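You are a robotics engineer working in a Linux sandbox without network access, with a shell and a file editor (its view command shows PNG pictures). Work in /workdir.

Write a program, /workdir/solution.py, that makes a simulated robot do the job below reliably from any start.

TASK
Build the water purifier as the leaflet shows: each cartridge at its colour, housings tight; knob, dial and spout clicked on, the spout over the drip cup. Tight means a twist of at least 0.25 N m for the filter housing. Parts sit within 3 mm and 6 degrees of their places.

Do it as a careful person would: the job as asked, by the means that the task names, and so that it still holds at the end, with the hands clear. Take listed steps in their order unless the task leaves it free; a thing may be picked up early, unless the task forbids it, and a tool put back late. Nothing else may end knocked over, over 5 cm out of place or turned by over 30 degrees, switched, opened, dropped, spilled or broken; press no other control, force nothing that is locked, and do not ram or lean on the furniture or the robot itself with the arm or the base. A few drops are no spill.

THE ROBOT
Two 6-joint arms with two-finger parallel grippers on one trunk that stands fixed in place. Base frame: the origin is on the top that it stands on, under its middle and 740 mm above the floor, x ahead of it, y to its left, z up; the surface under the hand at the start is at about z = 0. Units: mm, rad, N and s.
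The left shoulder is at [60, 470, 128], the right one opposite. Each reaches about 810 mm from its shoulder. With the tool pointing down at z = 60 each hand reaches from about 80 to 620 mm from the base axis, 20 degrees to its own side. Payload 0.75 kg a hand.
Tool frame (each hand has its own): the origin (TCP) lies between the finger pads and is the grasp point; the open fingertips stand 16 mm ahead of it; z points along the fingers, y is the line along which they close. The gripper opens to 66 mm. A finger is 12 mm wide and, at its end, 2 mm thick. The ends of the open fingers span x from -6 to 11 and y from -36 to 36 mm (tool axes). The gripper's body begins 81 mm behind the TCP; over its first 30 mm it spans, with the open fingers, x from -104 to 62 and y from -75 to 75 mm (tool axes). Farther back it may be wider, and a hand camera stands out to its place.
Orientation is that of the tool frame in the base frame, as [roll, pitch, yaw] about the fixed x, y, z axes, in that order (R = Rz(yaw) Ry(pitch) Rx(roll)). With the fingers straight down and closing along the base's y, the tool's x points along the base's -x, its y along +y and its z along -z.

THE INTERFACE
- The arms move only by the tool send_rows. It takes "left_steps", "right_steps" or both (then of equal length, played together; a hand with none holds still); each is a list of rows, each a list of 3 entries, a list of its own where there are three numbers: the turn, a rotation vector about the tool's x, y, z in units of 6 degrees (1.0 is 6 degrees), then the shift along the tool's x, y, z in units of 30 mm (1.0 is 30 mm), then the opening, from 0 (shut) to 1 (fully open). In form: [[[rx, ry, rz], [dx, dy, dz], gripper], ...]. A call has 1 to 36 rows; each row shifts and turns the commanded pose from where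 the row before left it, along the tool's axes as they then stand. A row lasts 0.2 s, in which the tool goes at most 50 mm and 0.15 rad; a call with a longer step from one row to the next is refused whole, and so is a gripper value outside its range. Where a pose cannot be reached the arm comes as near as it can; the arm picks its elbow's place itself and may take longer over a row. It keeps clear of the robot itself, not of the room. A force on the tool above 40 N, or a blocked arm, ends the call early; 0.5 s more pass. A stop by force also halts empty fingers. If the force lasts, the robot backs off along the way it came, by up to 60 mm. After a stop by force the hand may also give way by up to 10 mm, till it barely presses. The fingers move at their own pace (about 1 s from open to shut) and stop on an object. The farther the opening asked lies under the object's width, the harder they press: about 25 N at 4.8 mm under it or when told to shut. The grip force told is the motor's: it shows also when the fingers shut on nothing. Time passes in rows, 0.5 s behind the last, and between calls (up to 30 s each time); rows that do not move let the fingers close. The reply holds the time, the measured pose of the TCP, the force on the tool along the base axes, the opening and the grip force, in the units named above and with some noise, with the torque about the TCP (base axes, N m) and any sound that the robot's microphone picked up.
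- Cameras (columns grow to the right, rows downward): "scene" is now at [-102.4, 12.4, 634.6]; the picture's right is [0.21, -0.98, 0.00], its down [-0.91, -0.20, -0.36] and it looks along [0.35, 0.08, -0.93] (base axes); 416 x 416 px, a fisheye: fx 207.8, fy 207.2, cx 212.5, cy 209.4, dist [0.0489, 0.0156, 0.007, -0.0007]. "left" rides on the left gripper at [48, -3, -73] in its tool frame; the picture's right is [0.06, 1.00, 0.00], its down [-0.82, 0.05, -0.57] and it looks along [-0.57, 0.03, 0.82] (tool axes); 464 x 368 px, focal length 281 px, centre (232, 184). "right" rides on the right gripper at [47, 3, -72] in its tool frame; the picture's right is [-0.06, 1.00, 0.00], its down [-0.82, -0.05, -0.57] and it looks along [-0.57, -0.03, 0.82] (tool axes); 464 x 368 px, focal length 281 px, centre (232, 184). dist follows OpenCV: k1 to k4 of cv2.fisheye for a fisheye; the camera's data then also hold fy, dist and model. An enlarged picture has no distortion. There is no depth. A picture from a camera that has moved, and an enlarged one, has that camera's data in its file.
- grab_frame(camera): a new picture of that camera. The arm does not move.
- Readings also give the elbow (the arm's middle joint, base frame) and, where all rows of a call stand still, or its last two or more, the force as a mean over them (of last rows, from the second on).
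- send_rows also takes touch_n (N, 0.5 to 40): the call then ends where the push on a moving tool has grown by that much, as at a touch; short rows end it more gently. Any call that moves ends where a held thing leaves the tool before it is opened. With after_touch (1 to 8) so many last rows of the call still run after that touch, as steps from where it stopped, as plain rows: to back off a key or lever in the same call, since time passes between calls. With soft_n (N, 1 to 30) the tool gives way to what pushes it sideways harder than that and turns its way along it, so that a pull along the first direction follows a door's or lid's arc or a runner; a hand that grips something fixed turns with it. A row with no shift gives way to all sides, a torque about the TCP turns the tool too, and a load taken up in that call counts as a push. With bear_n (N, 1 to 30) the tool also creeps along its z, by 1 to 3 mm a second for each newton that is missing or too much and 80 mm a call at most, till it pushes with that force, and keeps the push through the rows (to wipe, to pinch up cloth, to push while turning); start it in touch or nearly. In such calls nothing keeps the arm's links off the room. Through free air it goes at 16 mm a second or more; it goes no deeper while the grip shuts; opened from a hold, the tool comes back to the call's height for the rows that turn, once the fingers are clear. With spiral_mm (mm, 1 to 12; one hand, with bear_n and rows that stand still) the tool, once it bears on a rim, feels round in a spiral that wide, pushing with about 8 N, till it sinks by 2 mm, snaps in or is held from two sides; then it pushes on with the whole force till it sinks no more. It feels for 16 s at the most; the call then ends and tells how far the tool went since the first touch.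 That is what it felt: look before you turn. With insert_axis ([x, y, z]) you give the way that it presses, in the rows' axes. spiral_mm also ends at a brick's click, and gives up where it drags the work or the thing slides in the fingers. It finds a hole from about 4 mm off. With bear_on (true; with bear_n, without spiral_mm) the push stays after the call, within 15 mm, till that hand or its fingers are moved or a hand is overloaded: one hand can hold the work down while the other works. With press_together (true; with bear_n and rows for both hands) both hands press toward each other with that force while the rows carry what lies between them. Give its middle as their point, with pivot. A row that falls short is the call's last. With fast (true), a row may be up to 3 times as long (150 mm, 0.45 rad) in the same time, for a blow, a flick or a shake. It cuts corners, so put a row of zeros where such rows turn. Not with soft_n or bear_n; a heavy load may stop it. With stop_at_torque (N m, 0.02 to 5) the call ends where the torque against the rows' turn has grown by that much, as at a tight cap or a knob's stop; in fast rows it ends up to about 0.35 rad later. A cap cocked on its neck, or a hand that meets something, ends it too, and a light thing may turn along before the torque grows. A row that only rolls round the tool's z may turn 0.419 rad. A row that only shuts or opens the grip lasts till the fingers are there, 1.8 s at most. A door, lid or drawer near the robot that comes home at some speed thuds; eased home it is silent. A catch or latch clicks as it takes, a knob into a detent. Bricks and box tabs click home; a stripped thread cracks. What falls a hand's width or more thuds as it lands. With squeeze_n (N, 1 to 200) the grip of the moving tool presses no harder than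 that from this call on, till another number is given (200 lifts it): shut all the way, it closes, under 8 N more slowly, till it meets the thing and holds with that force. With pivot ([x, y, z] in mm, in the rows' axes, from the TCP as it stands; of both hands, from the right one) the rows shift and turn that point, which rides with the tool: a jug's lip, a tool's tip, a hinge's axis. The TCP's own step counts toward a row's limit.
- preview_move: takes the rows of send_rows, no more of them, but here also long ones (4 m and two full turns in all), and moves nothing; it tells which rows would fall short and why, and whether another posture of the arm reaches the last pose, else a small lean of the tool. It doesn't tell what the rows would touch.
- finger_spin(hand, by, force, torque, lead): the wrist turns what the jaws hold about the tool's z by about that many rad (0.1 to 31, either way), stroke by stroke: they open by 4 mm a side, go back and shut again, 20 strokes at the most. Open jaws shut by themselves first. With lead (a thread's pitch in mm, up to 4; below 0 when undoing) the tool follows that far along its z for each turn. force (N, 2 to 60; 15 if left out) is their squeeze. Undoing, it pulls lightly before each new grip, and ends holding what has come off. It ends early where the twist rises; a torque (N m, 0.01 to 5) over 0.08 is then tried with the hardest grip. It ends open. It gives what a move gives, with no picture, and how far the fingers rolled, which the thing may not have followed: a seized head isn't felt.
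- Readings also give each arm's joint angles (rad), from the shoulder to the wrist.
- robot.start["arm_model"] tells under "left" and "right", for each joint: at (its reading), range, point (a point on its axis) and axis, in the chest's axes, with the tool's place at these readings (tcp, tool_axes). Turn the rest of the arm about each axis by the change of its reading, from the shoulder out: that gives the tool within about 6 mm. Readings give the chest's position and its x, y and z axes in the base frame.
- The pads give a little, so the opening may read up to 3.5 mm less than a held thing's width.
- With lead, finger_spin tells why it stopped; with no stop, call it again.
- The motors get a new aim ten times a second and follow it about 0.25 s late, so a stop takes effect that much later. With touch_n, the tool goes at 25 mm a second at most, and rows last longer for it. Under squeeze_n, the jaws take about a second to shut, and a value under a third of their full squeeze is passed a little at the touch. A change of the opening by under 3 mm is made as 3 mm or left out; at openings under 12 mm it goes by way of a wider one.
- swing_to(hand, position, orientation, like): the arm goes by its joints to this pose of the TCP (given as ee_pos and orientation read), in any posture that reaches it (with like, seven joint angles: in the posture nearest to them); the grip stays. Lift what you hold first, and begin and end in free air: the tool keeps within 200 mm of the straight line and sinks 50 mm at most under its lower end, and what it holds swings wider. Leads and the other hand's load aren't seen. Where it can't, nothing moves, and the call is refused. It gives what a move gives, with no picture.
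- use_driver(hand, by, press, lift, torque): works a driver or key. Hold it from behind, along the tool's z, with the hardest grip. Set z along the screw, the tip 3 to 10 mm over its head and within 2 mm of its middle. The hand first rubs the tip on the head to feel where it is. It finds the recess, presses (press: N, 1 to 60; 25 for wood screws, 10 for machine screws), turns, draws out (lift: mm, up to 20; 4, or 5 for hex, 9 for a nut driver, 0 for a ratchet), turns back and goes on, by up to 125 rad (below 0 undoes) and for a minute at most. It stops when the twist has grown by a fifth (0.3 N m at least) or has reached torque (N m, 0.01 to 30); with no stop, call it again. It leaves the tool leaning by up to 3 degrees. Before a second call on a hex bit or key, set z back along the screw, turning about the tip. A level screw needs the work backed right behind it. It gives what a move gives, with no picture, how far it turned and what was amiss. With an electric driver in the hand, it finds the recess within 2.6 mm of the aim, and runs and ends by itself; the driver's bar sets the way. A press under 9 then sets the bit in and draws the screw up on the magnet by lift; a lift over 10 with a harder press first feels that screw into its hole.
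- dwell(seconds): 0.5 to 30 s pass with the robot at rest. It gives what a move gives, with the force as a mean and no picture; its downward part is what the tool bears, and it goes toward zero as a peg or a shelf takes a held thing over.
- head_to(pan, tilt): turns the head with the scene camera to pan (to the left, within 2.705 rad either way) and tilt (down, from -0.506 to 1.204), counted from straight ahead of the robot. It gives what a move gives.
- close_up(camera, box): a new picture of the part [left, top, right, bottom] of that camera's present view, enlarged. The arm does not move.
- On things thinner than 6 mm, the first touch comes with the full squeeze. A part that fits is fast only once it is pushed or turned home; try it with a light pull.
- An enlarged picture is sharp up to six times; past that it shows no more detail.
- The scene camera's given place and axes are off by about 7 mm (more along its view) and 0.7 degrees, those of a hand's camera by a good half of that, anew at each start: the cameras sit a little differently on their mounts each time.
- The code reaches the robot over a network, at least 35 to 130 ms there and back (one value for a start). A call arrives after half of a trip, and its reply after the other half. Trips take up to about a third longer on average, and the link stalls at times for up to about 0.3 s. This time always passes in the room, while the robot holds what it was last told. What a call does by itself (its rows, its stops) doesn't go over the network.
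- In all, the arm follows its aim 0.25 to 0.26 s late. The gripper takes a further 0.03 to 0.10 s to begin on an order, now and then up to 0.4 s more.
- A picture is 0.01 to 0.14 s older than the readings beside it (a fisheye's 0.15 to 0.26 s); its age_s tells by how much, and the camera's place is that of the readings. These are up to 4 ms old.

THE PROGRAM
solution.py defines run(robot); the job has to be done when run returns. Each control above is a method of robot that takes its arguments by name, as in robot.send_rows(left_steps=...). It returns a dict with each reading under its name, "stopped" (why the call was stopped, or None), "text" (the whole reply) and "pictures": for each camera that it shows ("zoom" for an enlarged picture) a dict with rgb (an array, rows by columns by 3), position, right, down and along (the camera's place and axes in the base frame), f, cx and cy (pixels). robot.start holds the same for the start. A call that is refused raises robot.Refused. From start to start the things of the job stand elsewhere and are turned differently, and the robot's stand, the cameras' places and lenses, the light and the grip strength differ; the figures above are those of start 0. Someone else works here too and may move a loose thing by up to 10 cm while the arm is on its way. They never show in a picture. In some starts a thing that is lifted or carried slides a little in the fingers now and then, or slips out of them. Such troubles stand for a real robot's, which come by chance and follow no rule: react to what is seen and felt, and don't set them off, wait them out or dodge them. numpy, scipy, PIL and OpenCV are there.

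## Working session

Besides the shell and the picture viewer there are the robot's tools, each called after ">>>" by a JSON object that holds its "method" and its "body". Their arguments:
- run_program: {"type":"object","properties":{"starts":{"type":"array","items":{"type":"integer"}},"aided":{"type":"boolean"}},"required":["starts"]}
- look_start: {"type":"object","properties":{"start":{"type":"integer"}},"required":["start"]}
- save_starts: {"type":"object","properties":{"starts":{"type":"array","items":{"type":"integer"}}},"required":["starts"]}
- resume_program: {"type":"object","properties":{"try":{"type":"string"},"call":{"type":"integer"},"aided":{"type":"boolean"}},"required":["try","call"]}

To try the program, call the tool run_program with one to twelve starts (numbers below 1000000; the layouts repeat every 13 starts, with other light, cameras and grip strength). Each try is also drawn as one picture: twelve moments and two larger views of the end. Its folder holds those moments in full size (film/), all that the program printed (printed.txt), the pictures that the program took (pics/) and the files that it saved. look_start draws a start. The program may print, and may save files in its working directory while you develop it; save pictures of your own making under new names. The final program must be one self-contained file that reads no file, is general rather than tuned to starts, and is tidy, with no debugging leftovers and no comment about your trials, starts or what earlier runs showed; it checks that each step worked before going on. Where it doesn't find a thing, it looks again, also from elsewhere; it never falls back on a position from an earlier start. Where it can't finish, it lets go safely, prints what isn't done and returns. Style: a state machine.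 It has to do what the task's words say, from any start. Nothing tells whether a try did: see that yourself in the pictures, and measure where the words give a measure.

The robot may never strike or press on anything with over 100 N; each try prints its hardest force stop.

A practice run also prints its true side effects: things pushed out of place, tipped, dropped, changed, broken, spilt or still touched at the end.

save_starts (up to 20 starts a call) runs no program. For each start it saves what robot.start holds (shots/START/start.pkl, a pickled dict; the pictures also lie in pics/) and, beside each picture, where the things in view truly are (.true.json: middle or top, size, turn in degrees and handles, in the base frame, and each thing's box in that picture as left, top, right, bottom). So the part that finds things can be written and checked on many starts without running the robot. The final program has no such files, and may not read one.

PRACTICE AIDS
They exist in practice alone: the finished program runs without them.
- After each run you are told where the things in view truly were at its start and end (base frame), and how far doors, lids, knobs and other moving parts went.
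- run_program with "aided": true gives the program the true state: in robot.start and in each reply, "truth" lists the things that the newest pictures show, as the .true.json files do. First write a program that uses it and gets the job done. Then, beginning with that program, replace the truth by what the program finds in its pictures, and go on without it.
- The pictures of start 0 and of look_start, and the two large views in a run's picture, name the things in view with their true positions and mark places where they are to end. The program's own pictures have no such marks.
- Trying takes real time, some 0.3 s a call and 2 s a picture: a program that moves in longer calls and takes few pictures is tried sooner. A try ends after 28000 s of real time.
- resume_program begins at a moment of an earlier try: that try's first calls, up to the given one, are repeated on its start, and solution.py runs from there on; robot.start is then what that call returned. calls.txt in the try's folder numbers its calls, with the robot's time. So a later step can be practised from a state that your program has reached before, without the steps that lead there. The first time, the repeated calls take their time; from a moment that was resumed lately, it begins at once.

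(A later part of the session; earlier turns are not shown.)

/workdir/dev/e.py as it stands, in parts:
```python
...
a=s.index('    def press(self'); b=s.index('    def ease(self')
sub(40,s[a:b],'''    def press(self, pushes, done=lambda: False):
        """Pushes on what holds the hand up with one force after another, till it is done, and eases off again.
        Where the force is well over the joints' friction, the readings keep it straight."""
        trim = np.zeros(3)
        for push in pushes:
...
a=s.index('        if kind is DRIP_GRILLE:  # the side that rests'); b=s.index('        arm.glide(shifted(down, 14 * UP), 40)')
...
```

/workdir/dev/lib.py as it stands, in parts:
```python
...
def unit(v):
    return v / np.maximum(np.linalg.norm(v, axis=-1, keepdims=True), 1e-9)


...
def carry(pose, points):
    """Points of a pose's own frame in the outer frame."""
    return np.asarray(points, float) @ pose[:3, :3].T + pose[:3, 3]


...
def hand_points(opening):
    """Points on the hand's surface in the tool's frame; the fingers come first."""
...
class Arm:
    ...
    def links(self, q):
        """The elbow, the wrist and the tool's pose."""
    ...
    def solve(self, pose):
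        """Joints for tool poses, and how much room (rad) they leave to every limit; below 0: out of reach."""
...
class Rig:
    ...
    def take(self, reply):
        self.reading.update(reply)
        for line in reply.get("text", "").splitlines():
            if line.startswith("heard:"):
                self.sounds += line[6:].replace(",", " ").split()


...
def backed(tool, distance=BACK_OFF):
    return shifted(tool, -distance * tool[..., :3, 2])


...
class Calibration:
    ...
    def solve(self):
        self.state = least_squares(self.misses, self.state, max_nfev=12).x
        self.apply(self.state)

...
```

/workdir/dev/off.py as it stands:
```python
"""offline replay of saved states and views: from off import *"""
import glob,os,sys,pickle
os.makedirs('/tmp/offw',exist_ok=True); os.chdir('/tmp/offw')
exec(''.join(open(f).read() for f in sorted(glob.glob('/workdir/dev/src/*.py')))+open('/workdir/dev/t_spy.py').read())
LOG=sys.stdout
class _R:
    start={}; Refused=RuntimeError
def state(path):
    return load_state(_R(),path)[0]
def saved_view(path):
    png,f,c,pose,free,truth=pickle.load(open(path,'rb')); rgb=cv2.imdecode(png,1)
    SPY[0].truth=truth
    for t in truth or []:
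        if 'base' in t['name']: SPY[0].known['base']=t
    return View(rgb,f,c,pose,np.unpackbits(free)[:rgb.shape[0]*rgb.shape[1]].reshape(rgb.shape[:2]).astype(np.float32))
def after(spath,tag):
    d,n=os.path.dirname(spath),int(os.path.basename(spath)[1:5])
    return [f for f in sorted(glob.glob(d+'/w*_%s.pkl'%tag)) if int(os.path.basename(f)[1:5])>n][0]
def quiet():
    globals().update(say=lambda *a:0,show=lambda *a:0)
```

>>> {"method": "resume_program", "body": {"try": "047_start3001", "call": 232, "aided": true}}

```text
start 3001: the program ran to its end; ended at 369 s after 20 calls; force stops 0; side effects: none; picture: runs/048_start3001/film.png
truly, at the start (base frame, mm): purifier base middle [357.0, -3.0, 28.0], turned -100.0 degrees; sealing ring middle [373.0, 223.0, 17.0], turned -86.0 degrees; sediment cartridge middle [171.0, -320.0, 48.0], turned -119.0 degrees; sealing ring middle [366.0, 313.0, 17.0], turned -86.0 degrees; carbon cartridge middle [195.0, -393.0, 48.0], turned 96.0 degrees; sealing ring middle [359.0, 402.0, 17.0], turned -86.0 degrees; membrane cartridge middle [297.0, -301.0, 48.0], turned 77.0 degrees; spout collar middle [203.0, 188.0, 5.0], turned -73.0 degrees; drip cup middle [251.0, -479.0, 11.0], turned 59.0 degrees; drip grille middle [277.0, 401.0, 5.0], turned 119.0 degrees; filter housing middle [462.0, -251.0, 29.0], turned 178.0 degrees; filter housing middle [370.0, -317.0, 29.0], turned 87.0 degrees; filter housing middle [480.0, -406.0, 29.0], turned 159.0 degrees; swan-neck spout middle [260.0, -231.0, 73.0], turned -89.0 degrees; flow knob middle [131.0, -218.0, 10.0], turned -12.0 degrees; month dial middle [143.0, -122.0, 7.0], turned -100.0 degrees
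truly, at the end (base frame, mm): purifier base middle [357.0, -3.0, 28.0], turned -100.0 degrees; sediment cartridge middle [171.0, -320.0, 48.0], turned -119.0 degrees; carbon cartridge middle [195.0, -393.0, 48.0], turned 96.0 degrees; membrane cartridge middle [297.0, -301.0, 48.0], turned 77.0 degrees; spout collar middle [203.0, 188.0, 5.0], turned -73.0 degrees; drip cup middle [300.0, -119.0, 37.0], turned 147.0 degrees; drip grille middle [300.0, -120.0, 47.0], turned 58.0 degrees; filter housing middle [462.0, -251.0, 29.0], turned 178.0 degrees; filter housing middle [370.0, -317.0, 29.0], turned 87.0 degrees; filter housing middle [480.0, -406.0, 29.0], turned 159.0 degrees; swan-neck spout middle [260.0, -231.0, 73.0], turned -89.0 degrees; flow knob middle [305.0, -44.0, 39.0], turned -138.0 degrees; peg block middle [282.0, -230.0, 14.0], turned -89.0 degrees; leaflet middle [597.0, 34.0, 133.0], turned -86.0 degrees; ribbed board middle [366.0, 313.0, 7.0], turned -86.0 degrees
```

>>> {"method": "resume_program", "body": {"try": "047_start3006", "call": 290, "aided": true}}

```text
start 3006: the program ran to its end; ended at 492 s after 40 calls; force stops 0; side effects: none; picture: runs/049_start3006/film.png
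truly, at the start (base frame, mm): purifier base middle [274.0, 54.0, 28.0], turned 13.0 degrees; sealing ring middle [379.0, 265.0, 17.0], turned -90.0 degrees; sediment cartridge middle [352.0, -361.0, 48.0], turned 20.0 degrees; sealing ring middle [379.0, 355.0, 17.0], turned -90.0 degrees; carbon cartridge middle [291.0, -442.0, 48.0], turned -13.0 degrees; sealing ring middle [379.0, 445.0, 17.0], turned -90.0 degrees; membrane cartridge middle [299.0, -238.0, 48.0], turned -74.0 degrees; spout collar middle [483.0, 302.0, 5.0], turned -143.0 degrees; drip cup middle [582.0, -276.0, 11.0], turned 93.0 degrees; drip grille middle [171.0, 277.0, 5.0], turned -36.0 degrees; filter housing middle [476.0, -173.0, 29.0], turned -42.0 degrees; filter housing middle [423.0, -277.0, 57.0], turned -80.0 degrees; filter housing middle [454.0, -461.0, 29.0], turned -131.0 degrees; swan-neck spout middle [329.0, -147.0, 73.0], turned -103.0 degrees; flow knob middle [502.0, 19.0, 10.0], turned -160.0 degrees; month dial middle [127.0, -276.0, 7.0], turned 83.0 degrees
truly, at the end (base frame, mm): purifier base middle [274.0, 54.0, 28.0], turned 13.0 degrees; sealing ring middle [379.0, 265.0, 17.0], turned -90.0 degrees; sediment cartridge middle [352.0, -361.0, 48.0], turned 20.0 degrees; sealing ring middle [379.0, 355.0, 17.0], turned -90.0 degrees; carbon cartridge middle [291.0, -442.0, 48.0], turned -13.0 degrees; sealing ring middle [379.0, 445.0, 17.0], turned -90.0 degrees; membrane cartridge middle [299.0, -238.0, 48.0], turned -74.0 degrees; spout collar middle [483.0, 302.0, 5.0], turned -143.0 degrees; drip cup middle [400.0, 46.0, 37.0], turned 170.0 degrees; drip grille middle [400.0, 46.0, 47.0], turned -43.0 degrees; filter housing middle [476.0, -173.0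, 29.0], turned -42.0 degrees; filter housing middle [423.0, -277.0, 57.0], turned -80.0 degrees; filter housing middle [454.0, -461.0, 29.0], turned -131.0 degrees; swan-neck spout middle [329.0, -147.0, 73.0], turned -103.0 degrees; flow knob middle [331.0, 22.0, 39.0], turned -121.0 degrees; month dial middle [171.0, -15.0, 36.0], turned 16.0 degrees
```

```bash
cd /workdir/runs; for d in 048_start3001 049_start3006; do grep -v 'seek' $d/log.txt | sed 's/ base .*//' | cut -c1-150; done; cd ../dev; cat > y.py <<'E'
from off import *
quiet()
for f in ['047_start3003/s0078_grasp.pkl','047_start3003/s0097_grasp.pkl','047_start3004/s0147_grasp.pkl','047_start3004/s0166_grasp.pkl','047_start3010/s0063_grasp.pkl']:
    job=state('/workdir/runs/'+f); a=job.arm
    q=a.solve(np.array([backed(job.move.take,38),job.move.take]))[0]
    print(f,(q-a.offsets).round(2),job.move.take[:3,3],job.move.take[:3,2],a.limits[0], a.links(q[1])[:2])
E
python3 y.py; grep -h "would meet" /workdir/runs/04[3-6]*/log.txt | wc -l
```

```text
-- 232 inspect 346 real 0
sight drip grille found 0.61/0.65 vis 0.63 [ 9.15  3.14  4.18 -2.03  2.4   2.71] truth [ 0.8  0.2 -0.1  9.7 11. ]
TRUTH drip grille [120. -37.] z[39.0, 59.0] tilt 11 yaw 168
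-- 234 tamp 346 real 1
tamp [-0.3   0.78  5.54] 36.0
   bearing [-0. -0. -3.] [3.4, -7.9, 4.3] [ 300.69 -112.37   68.5 ] []
   bearing [ 2.27 -5.55 -4.  ] [0.2, 1.2, 4.3] [ 301.39 -116.72   69.01] []
   bearing [ 2.27 -5.55 -4.  ] [0.3, 3.6, 4.2] [ 302.   -120.55   69.  ] []
   bearing [ 3.26 -2.92 -4.  ] [-4.7, 3.5, 5.3] [ 306.51 -120.81   68.96] []
   bearing [-0.34 -4.22 -4.  ] [2.6, -0.6, 4.9] [ 301.24 -126.14   69.46] []
   bearing [ 2.27 -5.55 -4.  ] [2.9, -8.8, 7.7] [ 302.29 -129.8    69.58] []
-- 250 inspect 368 real 19
sight drip grille found 0.98/0.98 vis 0.39 [ 0.37  0.13 -0.04 -1.21 -2.53 -1.17] truth [ 1.3  0.9 -1.9  0.4  0. ]
TRUTH drip grille [125. -36.] z[42.0, 51.0] tilt 0 yaw 158
-- 290 inspect 443 real 0
sight drip grille found 0.96/0.96 vis 0.31 [  1.81 -10.63   0.69   3.63   0.53  -2.51] truth [ 0.8  1.8 -5.  10.8 14. ]
TRUTH drip grille [124. -36.] z[37.0, 61.0] tilt 14 yaw -60
-- 292 tamp 443 real 1
tamp [ 2.75 -0.22  3.04] 36.1
   bearing [-0. -0. -3.] [0.9, -1.3, 4.3] [405.95  41.69  67.55] []
   bearing [-3.52  0.88 -4.  ] [0.3, 5.9, 4.2] [404.36  43.98  67.51] []
   bearing [-3.52  0.88 -4.  ] [4.5, 0.9, 4.7] [403.95  44.69  67.48] []
   bearing [-0.45 -3.15 -4.  ] [1.9, 4.1, 5.4] [403.92  42.7   67.48] []
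   bearing [-4.07  4.28 -4.  ] [6.3, -4.5, 6.9] [402.52  45.81  68.32] []
   bearing [-3.52  0.88 -4.  ] [4.5, 0.0, 6.3] [402.13  46.9   68.4 ] []
-- 306 inspect 464 real 21
sight drip grille found 0.95/0.92 vis 0.51 [ 4.28 -6.75 -0.89  1.02  2.47 -1.18] truth [ 0.5  1.5 -3.6  8.  14. ]
TRUTH drip grille [123. -33.] z[37.0, 61.0] tilt 14 yaw -55
-- 308 tamp 464 real 22
tamp [ 0.07 -0.28  4.06] 36.1
   bearing [-0. -0. -3.] [-1.3, 2.2, 1.8] [400.96  43.68  70.06] []
   bearing [-2.38 -1.   -4.  ] [6.3, 0.4, 5.8] [398.03  42.99  69.63] []
   bearing [-2.38 -1.   -4.  ] [4.1, 2.0, 6.3] [397.62  42.8   69.42] []
   bearing [ 1.15 -4.35 -4.  ] [-2.1, 5.4, 0.8] [390.71  32.04  66.48] []
   bearing [-4.2   3.06 -4.  ] [7.9, -5.3, 7.4] [388.8   34.85  66.32] []
   bearing [-2.38 -1.   -4.  ] [1.8, 4.6, 5.1] [387.28  34.75  65.99] []
-- 328 inspect 492 real 49
sight drip grille found 1.00/1.00 vis 0.46 [-2.72  2.18 -0.29 -1.81 -0.96 -0.93] truth [-0.6  1.6 -1.3  3.5  0. ]
TRUTH drip grille [121. -36.] z[42.0, 51.0] tilt 0 yaw -56
047_start3003/s0078_grasp.pkl [[ 0.91 -0.43  2.66 -0.45  0.96  1.88]
 [ 0.82 -0.29  2.72 -0.56  0.76  1.94]] [ 236.85 -384.54   21.51] [ 0.33 -0.21 -0.92] [-2.    1.37] (array([  39.69, -490.12,  431.68]), array([ 170.88, -343.2 ,  205.41]))
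047_start3003/s0097_grasp.pkl [[ 0.9  -0.33  2.59 -0.4   1.01 -1.04]
 [ 0.83 -0.21  2.65 -0.48  0.83 -0.99]] [ 234.27 -379.88   17.75] [ 0.25 -0.27 -0.93] [-2.    1.37] (array([  56.62, -471.21,  433.07]), array([ 183.92, -326.17,  203.38]))
047_start3004/s0147_grasp.pkl [[ 0.34 -0.33  2.53 -0.03  1.23  2.81]
 [ 0.32 -0.25  2.62 -0.05  1.06  2.81]] [ 200.4  -439.57   24.41] [-0.2  -0.19 -0.96] [-2.    1.37] (array([  43.51, -471.29,  431.42]), array([ 240.55, -401.38,  216.27]))
047_start3004/s0166_grasp.pkl [[ 0.   -0.32  2.52  0.18  1.24 -2.83]
 [ 0.02 -0.25  2.62  0.2   1.07 -2.83]] [ 199.95 -439.07   24.42] [-0.27  0.09 -0.96] [-2.    1.37] (array([  44.36, -466.34,  431.51]), array([ 252.97, -456.89,  216.13]))
047_start3010/s0063_grasp.pkl [[ 0.76 -0.2   2.48 -0.25  1.23  2.71]
 [ 0.73 -0.13  2.57 -0.28  1.07  2.73]] [ 199.84 -405.64   19.42] [-0.12 -0.38 -0.92] [-2.    1.37] (array([  76.82, -455.74,  432.07]), array([ 222.9 , -329.36,  202.53]))
2
```

```bash
cd /workdir/dev; cat > y.py <<'E'
from off import *
quiet()
def meas(a,q):
    elbow,wrist,tool=a.links(q); P=carry(tool,hand_points(60))
    d=unit(elbow-a.shoulder); t=np.clip((P-a.shoulder)@d,0,300)
    up=np.linalg.norm(P-a.shoulder-t[:,None]*d,axis=1)
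    ax=np.hypot(np.linalg.norm((P-a.shoulder)[:,:2],axis=1),np.maximum(P[:,2]-128,0))
    return np.array([up.min(),ax.min(),P[ax.argmin(),2],q[2],q[5]])
for f in ['047_start3003/s0078_grasp.pkl','047_start3003/s0097_grasp.pkl','047_start3004/s0147_grasp.pkl','047_start3004/s0166_grasp.pkl','047_start3010/s0063_grasp.pkl']:
    job=state('/workdir/runs/'+f); a=job.arm
    print(f,[meas(a,q).round(1) for q in a.solve(np.array([backed(job.move.take,38),job.move.take]))[0]])
R=[]
for d in sorted(glob.glob('/workdir/runs/04[67]_start*')):
    job=state(sorted(glob.glob(d+'/s*_grasp.pkl'))[0]); A={a.side:a for a in job.rig.arms}
    for l in open(d+'/sag.txt'):
        w=l.split(); q=np.array(w[8:14],float)
        if q[2]>2.3: R.append(np.r_[meas(A[w[0]],q+A[w[0]].offsets),int(d.split('start')[1])])
R=np.array(R); 
for c in (0,1): print(R[np.argsort(R[:,c])[:40:4]].round(1))
print(R[np.argsort(-R[:,3])[:20:4]].round(1))
E
python3 y.py
```

```text
047_start3003/s0078_grasp.pkl [array([ 96.2,  96.1, 141.5,   2.7,   1.8]), array([102.9, 100.8, 106.5,   2.7,   1.9])]
047_start3003/s0097_grasp.pkl [array([114.2, 113.4, 112. ,   2.6,  -1.1]), array([115.4, 113.3, 104.5,   2.7,  -1.1])]
047_start3004/s0147_grasp.pkl [array([ 87.9,  96.4, 172.8,   2.5,   2.8]), array([ 73.7,  78.2, 136.3,   2.6,   2.8])]
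047_start3004/s0166_grasp.pkl [array([ 86. ,  95.5, 173. ,   2.5,  -2.8]), array([ 70.9,  76.3, 136.5,   2.6,  -2.8])]
047_start3010/s0063_grasp.pkl [array([111.9, 123.4, 173.9,   2.5,   2.7]), array([101.6, 107.2, 139. ,   2.6,   2.7])]
[[  86.5   85.6   94.2    2.7   -0.  3004. ]
 [  87.2   87.1  132.6    2.7   -0.  3004. ]
 [  95.9   95.9  132.2    2.6    1.8 3003. ]
 [ 103.7  122.8  207.3    2.4   -2.8 3004. ]
 [ 107.2  104.4  101.1    2.6   -2.2   71. ]
 [ 108.3  105.6  100.6    2.6   -2.2   71. ]
 [ 110.9  109.5  110.7    2.6    0.    73. ]
 [ 113.5  112.1  109.9    2.6   -0.    73. ]
 [ 113.8  113.7  188.6    2.7    0.    71. ]
 [ 114.6  114.4  148.2    2.5   -1.1 3003. ]]
[[  86.5   85.6   94.2    2.7   -0.  3004. ]
 [  90.7   90.6  143.1    2.7    0.3 3010. ]
 [  86.9   96.8  173.6    2.5   -2.8 3004. ]
 [ 107.3  104.6  100.7    2.6   -2.2   71. ]
 [ 108.3  105.6  100.6    2.6   -2.2   71. ]
 [ 110.1  110.1  138.8    2.5   -2.2   71. ]
 [ 113.2  113.5  155.7    2.5   -2.2   71. ]
 [ 113.7  113.6  169.1    2.7    0.1   71. ]
 [ 114.3  114.2  141.1    2.5   -1.1 3003. ]
 [  99.8  115.3  197.5    2.5    2.8 3004. ]]
[[ 122.3  116.7   76.9    2.8    1.4   65. ]
 [ 123.6  129.4   56.2    2.8    1.    65. ]
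 [ 129.2  129.1  139.4    2.7    0.1   71. ]
 [ 130.8  130.8  140.9    2.7    0.2   67. ]
 [ 138.1  141.2  103.3    2.7    1.4 3001. ]]
```

```bash
cd /workdir/runs; for k in 3000 3004; do echo == $k; awk '/PLAN spout (left|right)/{f=1} f' 047_start$k/log.txt | grep -v '^left\|^right\|^head\|seek\|^-- .* \(survey\|plan\|approach\|choose\|locate\|grasp\|release\|retreat\)\|bearing' | head -48 | cut -c1-175; done
```

```text
== 3000
PLAN spout right merit 1.24 seat leans 47 43 from [ 403.06 -118.8    11.94] truth [ 1.5  1.7 -0.6  3.6  4. ]
support False 0.00 0.00 [ 6.  -7.5  0. ]
sight spout found 0.80/0.82 vis 0.67 [ 0.32 -0.04  1.12 -3.25  3.19  0.54] truth [-1.9  3.9 -0.1  3.6  4. ]
grasp err 0.8 opening 9.6 force 33.4 shift [ 0.2  -0.45  0.38]
-- 403 lift 554 real 433
   ! 405 stopped in row 6 (right hand): the held thing left the tool; the commanded pose is now the measured one ['heard: thud']
TROUBLE lift the right arm was stopped: stopped in row 6 (right hand): the held thing left the tool; the commanded pose is now the measured one
-- 409 review 563 real 439
support False 0.00 0.00 [-7.5 -7.5  0. ]
sight spout found 0.47/0.47 vis 0.20 [ -0.01   0.01  -4.75   2.59 -10.82   0.01] truth [ 0.7 31.9 60.   3.6 95. ]
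TROUBLE review the spout is not where it was
   search spout 0.55 0.56 [ 432.9  -186.92    4.34] [-1.    0.06  0.05] 0.58 0.98
   search spout 0.55 0.46 [ 428.78 -193.25    4.49] [-0.99  0.13  0.05] 0.53 0.97
   search spout 0.55 0.49 [ 423.5  -185.78    4.54] [-1.    0.05  0.05] 0.62 1.00
   search spout 0.55 0.49 [ 423.44 -185.82    4.52] [-1.    0.05  0.05] 0.62 1.00
   search spout 0.55 0.56 [ 432.87 -186.88    4.35] [-1.    0.06  0.05] 0.59 0.98
   search spout 0.55 0.42 [ 420.17 -192.25    4.57] [-0.99  0.13  0.05] 0.57 1.00
   search spout 0.55 0.43 [ 439.49 -187.63    4.34] [-1.    0.08  0.05] 0.48 0.95
   search spout 0.55 0.40 [ 414.04 -191.92    4.38] [-0.96  0.26  0.05] 0.46 0.99
   search spout 0.55 0.38 [ 438.45 -173.66    4.46] [-1.   -0.08  0.05] 0.43 1.00
   search spout 0.55 0.31 [269.46 -19.89  30.3 ] [1.   0.05 0.05] 0.31 0.93
   search spout 0.55 0.33 [285.8  145.09  30.32] [-1.   -0.05  0.05] 0.48 0.34
   search spout 0.55 0.32 [371.18 134.24  30.3 ] [-1.    0.01  0.05] 0.63 0.18
-- 422 visit 569 real 461
-- 423 review 586 real 468
sight spout found 0.68/0.70 vis 0.66 [ 0.3  -8.82 -3.49 -3.78  0.06  2.2 ] truth [  3.7   3.4 -12.3  96.   95. ]
PLAN spout right merit -6.59 (array([440.75,  88.55]), np.float64(9.155088764383757)) leans 48 48 from [ 429.1  -186.82    6.55] truth [  3.7   3.4 -12.3  96.   95. ]
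sight spout found 0.59/0.60 vis 0.87 [10.39 -7.4   2.25 10.52 -3.7   6.08] truth [ 13.5  -1.5  -6.9 102.1  95. ]
TROUBLE plan no hand can bring the spout to its place
   search spout 0.55 0.56 [ 432.88 -186.95    4.34] [-1.    0.06  0.05] 0.59 0.98
   search spout 0.55 0.46 [ 428.77 -193.3     4.47] [-0.99  0.13  0.05] 0.53 0.97
   search spout 0.55 0.51 [ 423.53 -185.84    4.55] [-1.    0.05  0.05] 0.63 1.00
   search spout 0.55 0.56 [ 432.84 -186.92    4.37] [-1.    0.06  0.05] 0.59 0.98
   search spout 0.55 0.51 [ 423.44 -185.88    4.57] [-1.    0.05  0.05] 0.63 1.00
   search spout 0.55 0.42 [ 420.07 -192.26    4.57] [-0.99  0.13  0.05] 0.58 1.00
   search spout 0.55 0.31 [ 416.96 -209.06    4.25] [-0.95  0.32  0.05] 0.46 0.89
   search spout 0.55 0.45 [ 439.27 -187.7     4.37] [-1.    0.08  0.05] 0.48 0.95
   search spout 0.55 0.37 [ 438.66 -173.49    4.45] [-1.   -0.08  0.05] 0.42 1.00
   search spout 0.55 0.38 [ 414.69 -192.02    4.4 ] [-0.96  0.26  0.05] 0.45 0.99
   search spout 0.55 0.32 [269.64 -21.32  30.41] [1.   0.06 0.05] 0.32 0.93
   search spout 0.55 0.33 [283.38 144.85  30.29] [-1.   -0.05  0.05] 0.47 0.35
-- 438 visit 606 real 499
-- 439 review 621 real 505
sight spout found 0.75/0.78 vis 0.66 [ 11.79 -14.04  -3.53  -4.93  -0.33   4.84] truth [  2.4   3.1  -7.7 100.   95. ]
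PLAN spout right merit -6.29 (array([440.75,  88.55]), np.float64(-5.84491123561625)) leans 44 56 from [ 427.91 -187.26    9.2 ] truth [  2.4   3.1  -7.7 100.   95. ]
sight spout found 0.79/0.86 vis 0.60 [-8.14 -6.84  0.35 -3.4  -1.31  8.3 ] truth [ -0.    0.  -11.7 107.8  95. ]
PLAN spout right merit -6.69 (array([440.75,  88.55]), np.float64(-5.84491123561625)) leans 44 65 from [ 424.51 -188.56   17.5 ] truth [ -0.    0.  -11.7 107.8  95. ]
sight spout found 0.77/0.84 vis 0.59 [-3.67  1.22 -0.06 -0.29  0.27 -0.08] truth [ -0.6  -0.7 -12.9 106.9  95. ]
== 3004
PLAN spout right merit 1.61 (array([221.26, 121.16]), np.float64(85.19660882937382)) leans 13 16 from [ 331.57 -230.17   12.15] truth [-1.5 -0.5 -0.3  3.4  4. ]
support False 0.98 0.63 [-0.54 -0.61 -0.09]
sight spout found 0.70/0.70 vis 1.00 [ 0.24  0.1   1.13  0.34  0.07 -0.26] truth [-1.4 -1.9 -0.7  3.5  4. ]
grasp err 0.7 opening 9.7 force 33.1 shift [-1.13 -0.01 -0.34]
-- 399 lift 507 real 469
-- 401 bring 511 real 472
-- 402 align 516 real 477
base found 0.77 vis 0.01 [ 0.01 -0.02  0.03  1.65  0.58  0.3 ] sd [0.62 0.56 0.67]
base found 0.79 vis 0.45 [-0.35  0.05  0.13 -1.45  0.23 -0.47] sd [0.56 0.31 0.35]
grip 0.57/0.60 vis 0.72 [ 1.45  0.37  2.01 -0.2   0.13  0.33] opening 9.7 truth [-0.5  0.2  0.9  1.1  1. ] before [-1.7  0.1  1.3  0.2  1. ]
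-- 415 insert 531 real 497
centred 1.3 [ 0.28  1.12 15.46]
down to 5 [ 0.08 -0.31  8.58] [-3.3, -8.1, -3.5]
down to 5 [ 0.2  -0.01 10.39] [0.8, 1.2, 1.6]
centred 2.4 [ 1.33  1.84 15.29]
down to 5 [ 1.7   4.03 13.05] [-0.9, -2.1, 2.3]
down to 5 [-1.22  0.22  3.72] [4.0, 10.7, 2.1]
down to 2 [-0.88 -0.22 -0.04] [-2.2, -6.6, -3.5]
-- 440 inspect 560 real 526
sight spout found 0.66/0.68 vis 0.94 [ 0.02 -0.55  1.8  -1.11  1.34  0.16] truth [-0.6  0.7  0.3  5.   5. ]
TRUTH spout [162.  35.] z[32.0, 164.0] tilt 5 yaw 90 base [243.0, -9.0, 28.0] 87.0
PLAN spout left merit 1.90 seat leans 13 8 from [221.52 121.01  38.66] truth [-0.6  0.7  0.3  5.   5. ]
support True 0.80 0.05 [-1.13  0.52  0.34]
sight spout found 0.66/0.70 vis 0.97 [-0.26  0.53 -1.31 -5.1  -3.6  -0.43] truth [-4.  -4.  -0.6  5.3  5. ]
grasp err 1.0 opening 9.5 force 33.1 shift [ 1.05 -1.13  0.59]
-- 458 lift 580 real 546
swivel 90 room 0.21 gap 16.8 step 0.06
-- 459 swivel 582 real 548
swivel 90 room 0.21 gap 16.8 step 0.06
base found 0.11 vis 0.32 [ 0.06  0.01  0.05  0.9   0.92 -0.35] sd [0.72 0.57 0.44]
grip 0.57/0.65 vis 0.28 [-0.37 -3.42 -0.52 -7.77  0.71  0.74] opening 8.1 truth [ -1.1 -10.3   0.8   3.    3. ] before [ -9.4 -10.8   0.7   0.6   3. ]
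swivel 0 room 0.27 gap 23.0 step 0.00
-- 466 click 602 real 578
press 26 [ 3.61  2.85 -6.93] [-0.7, 1.4, -0.4] []
press 32 [  0.45   4.77 -15.08] [-2.4, 4.1, -0.8] []
press 38 [ -3.86   7.11 -26.82] [1.8, -5.0, 0.5] []
base found 0.13 vis 0.43 [-0.14  0.05 -0.18  0.65  0.53 -0.81] sd [0.71 0.68 0.43]
grip 0.53/0.65 vis 0.19 [ -0.17   4.18  -0.   -10.86  -0.11 -26.48] opening 2.4 truth [-1.4 -5.5 -6.3  5.1  4. ] before [-15.9  -3.  -27.2   2.2   4. ]
TROUBLE click the spout has not clicked on
-- 480 review 632 real 615
support True 0.81 0.17 [-0.75  0.46  0.3 ]
sight spout found 0.29/0.27 vis 0.62 [ 0.2  -0.19  0.86  2.04  0.51 -0.04] truth [-30.4  34.6  -0.8   4.8   4. ]
TROUBLE review the spout is not where it was
   search spout 0.5 0.58 [221.32 120.59  38.49] [ 0.09 -0.01  1.  ] 0.58 1.00
   search spout 0.5 0.44 [223.91 120.98  36.26] [-0.   -0.01  1.  ] 0.44 0.92
   search spout 0.5 0.43 [224.1  120.96  36.31] [ 0.   -0.01  1.  ] 0.43 0.93
   search spout 0.5 0.47 [223.85 121.11  36.14] [ 0.   -0.01  1.  ] 0.47 0.92
   search spout 0.5 0.52 [221.58 122.59  38.52] [ 0.03 -0.07  1.  ] 0.52 0.86
```

```bash
cd /workdir; wc -l dev/src/*.py; ls dev
```

```text
   153 dev/src/10_geometry.py
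   374 dev/src/20_shapes.py
   228 dev/src/30_vision.py
   339 dev/src/40_arm.py
   164 dev/src/50_planning.py
   231 dev/src/55_bench.py
   173 dev/src/60_survey.py
   214 dev/src/65_scan.py
   778 dev/src/80_job.py
  2654 total
RESUME
a1.py
a2.py
a3.py
a4.py
a5.py
a6.py
a7.py
armfit.py
ba.py
ba2.py
build.py
c1.py
cal2.py
cal3.py
d1.py
d2.py
dbg.py
dr.py
e.py
e1.py
e2.py
e3.py
e4.py
e5.py
e6.py
e7.py
e8.py
e_path.py
ed.py
fing.py
fing2.py
fing3.py
grip_view.py
h1.py
h2.py
h3.py
h4.py
h5.py
h6.py
k1.py
k2.py
k3.py
ld.py
lg.sh
lib.py
mont.py
off.py
ortho.py
p1.py
p2.py
p3.py
p4.py
p5.py
play.py
r1.py
r2.py
r3.py
r4.py
r5.py
r6.py
r7.py
reach.py
refine.py
sag.py
sp1.py
src
src_v1
src_v2
src_v3
src_v4
src_v5
src_v6
src_v7
src_v7b
t1.py
t2.py
t3.py
t4.py
t_cal.py
t_spy.py
undef.py
v1.py
v2.py
wv.py
x.py
x_base.py
y.py
```

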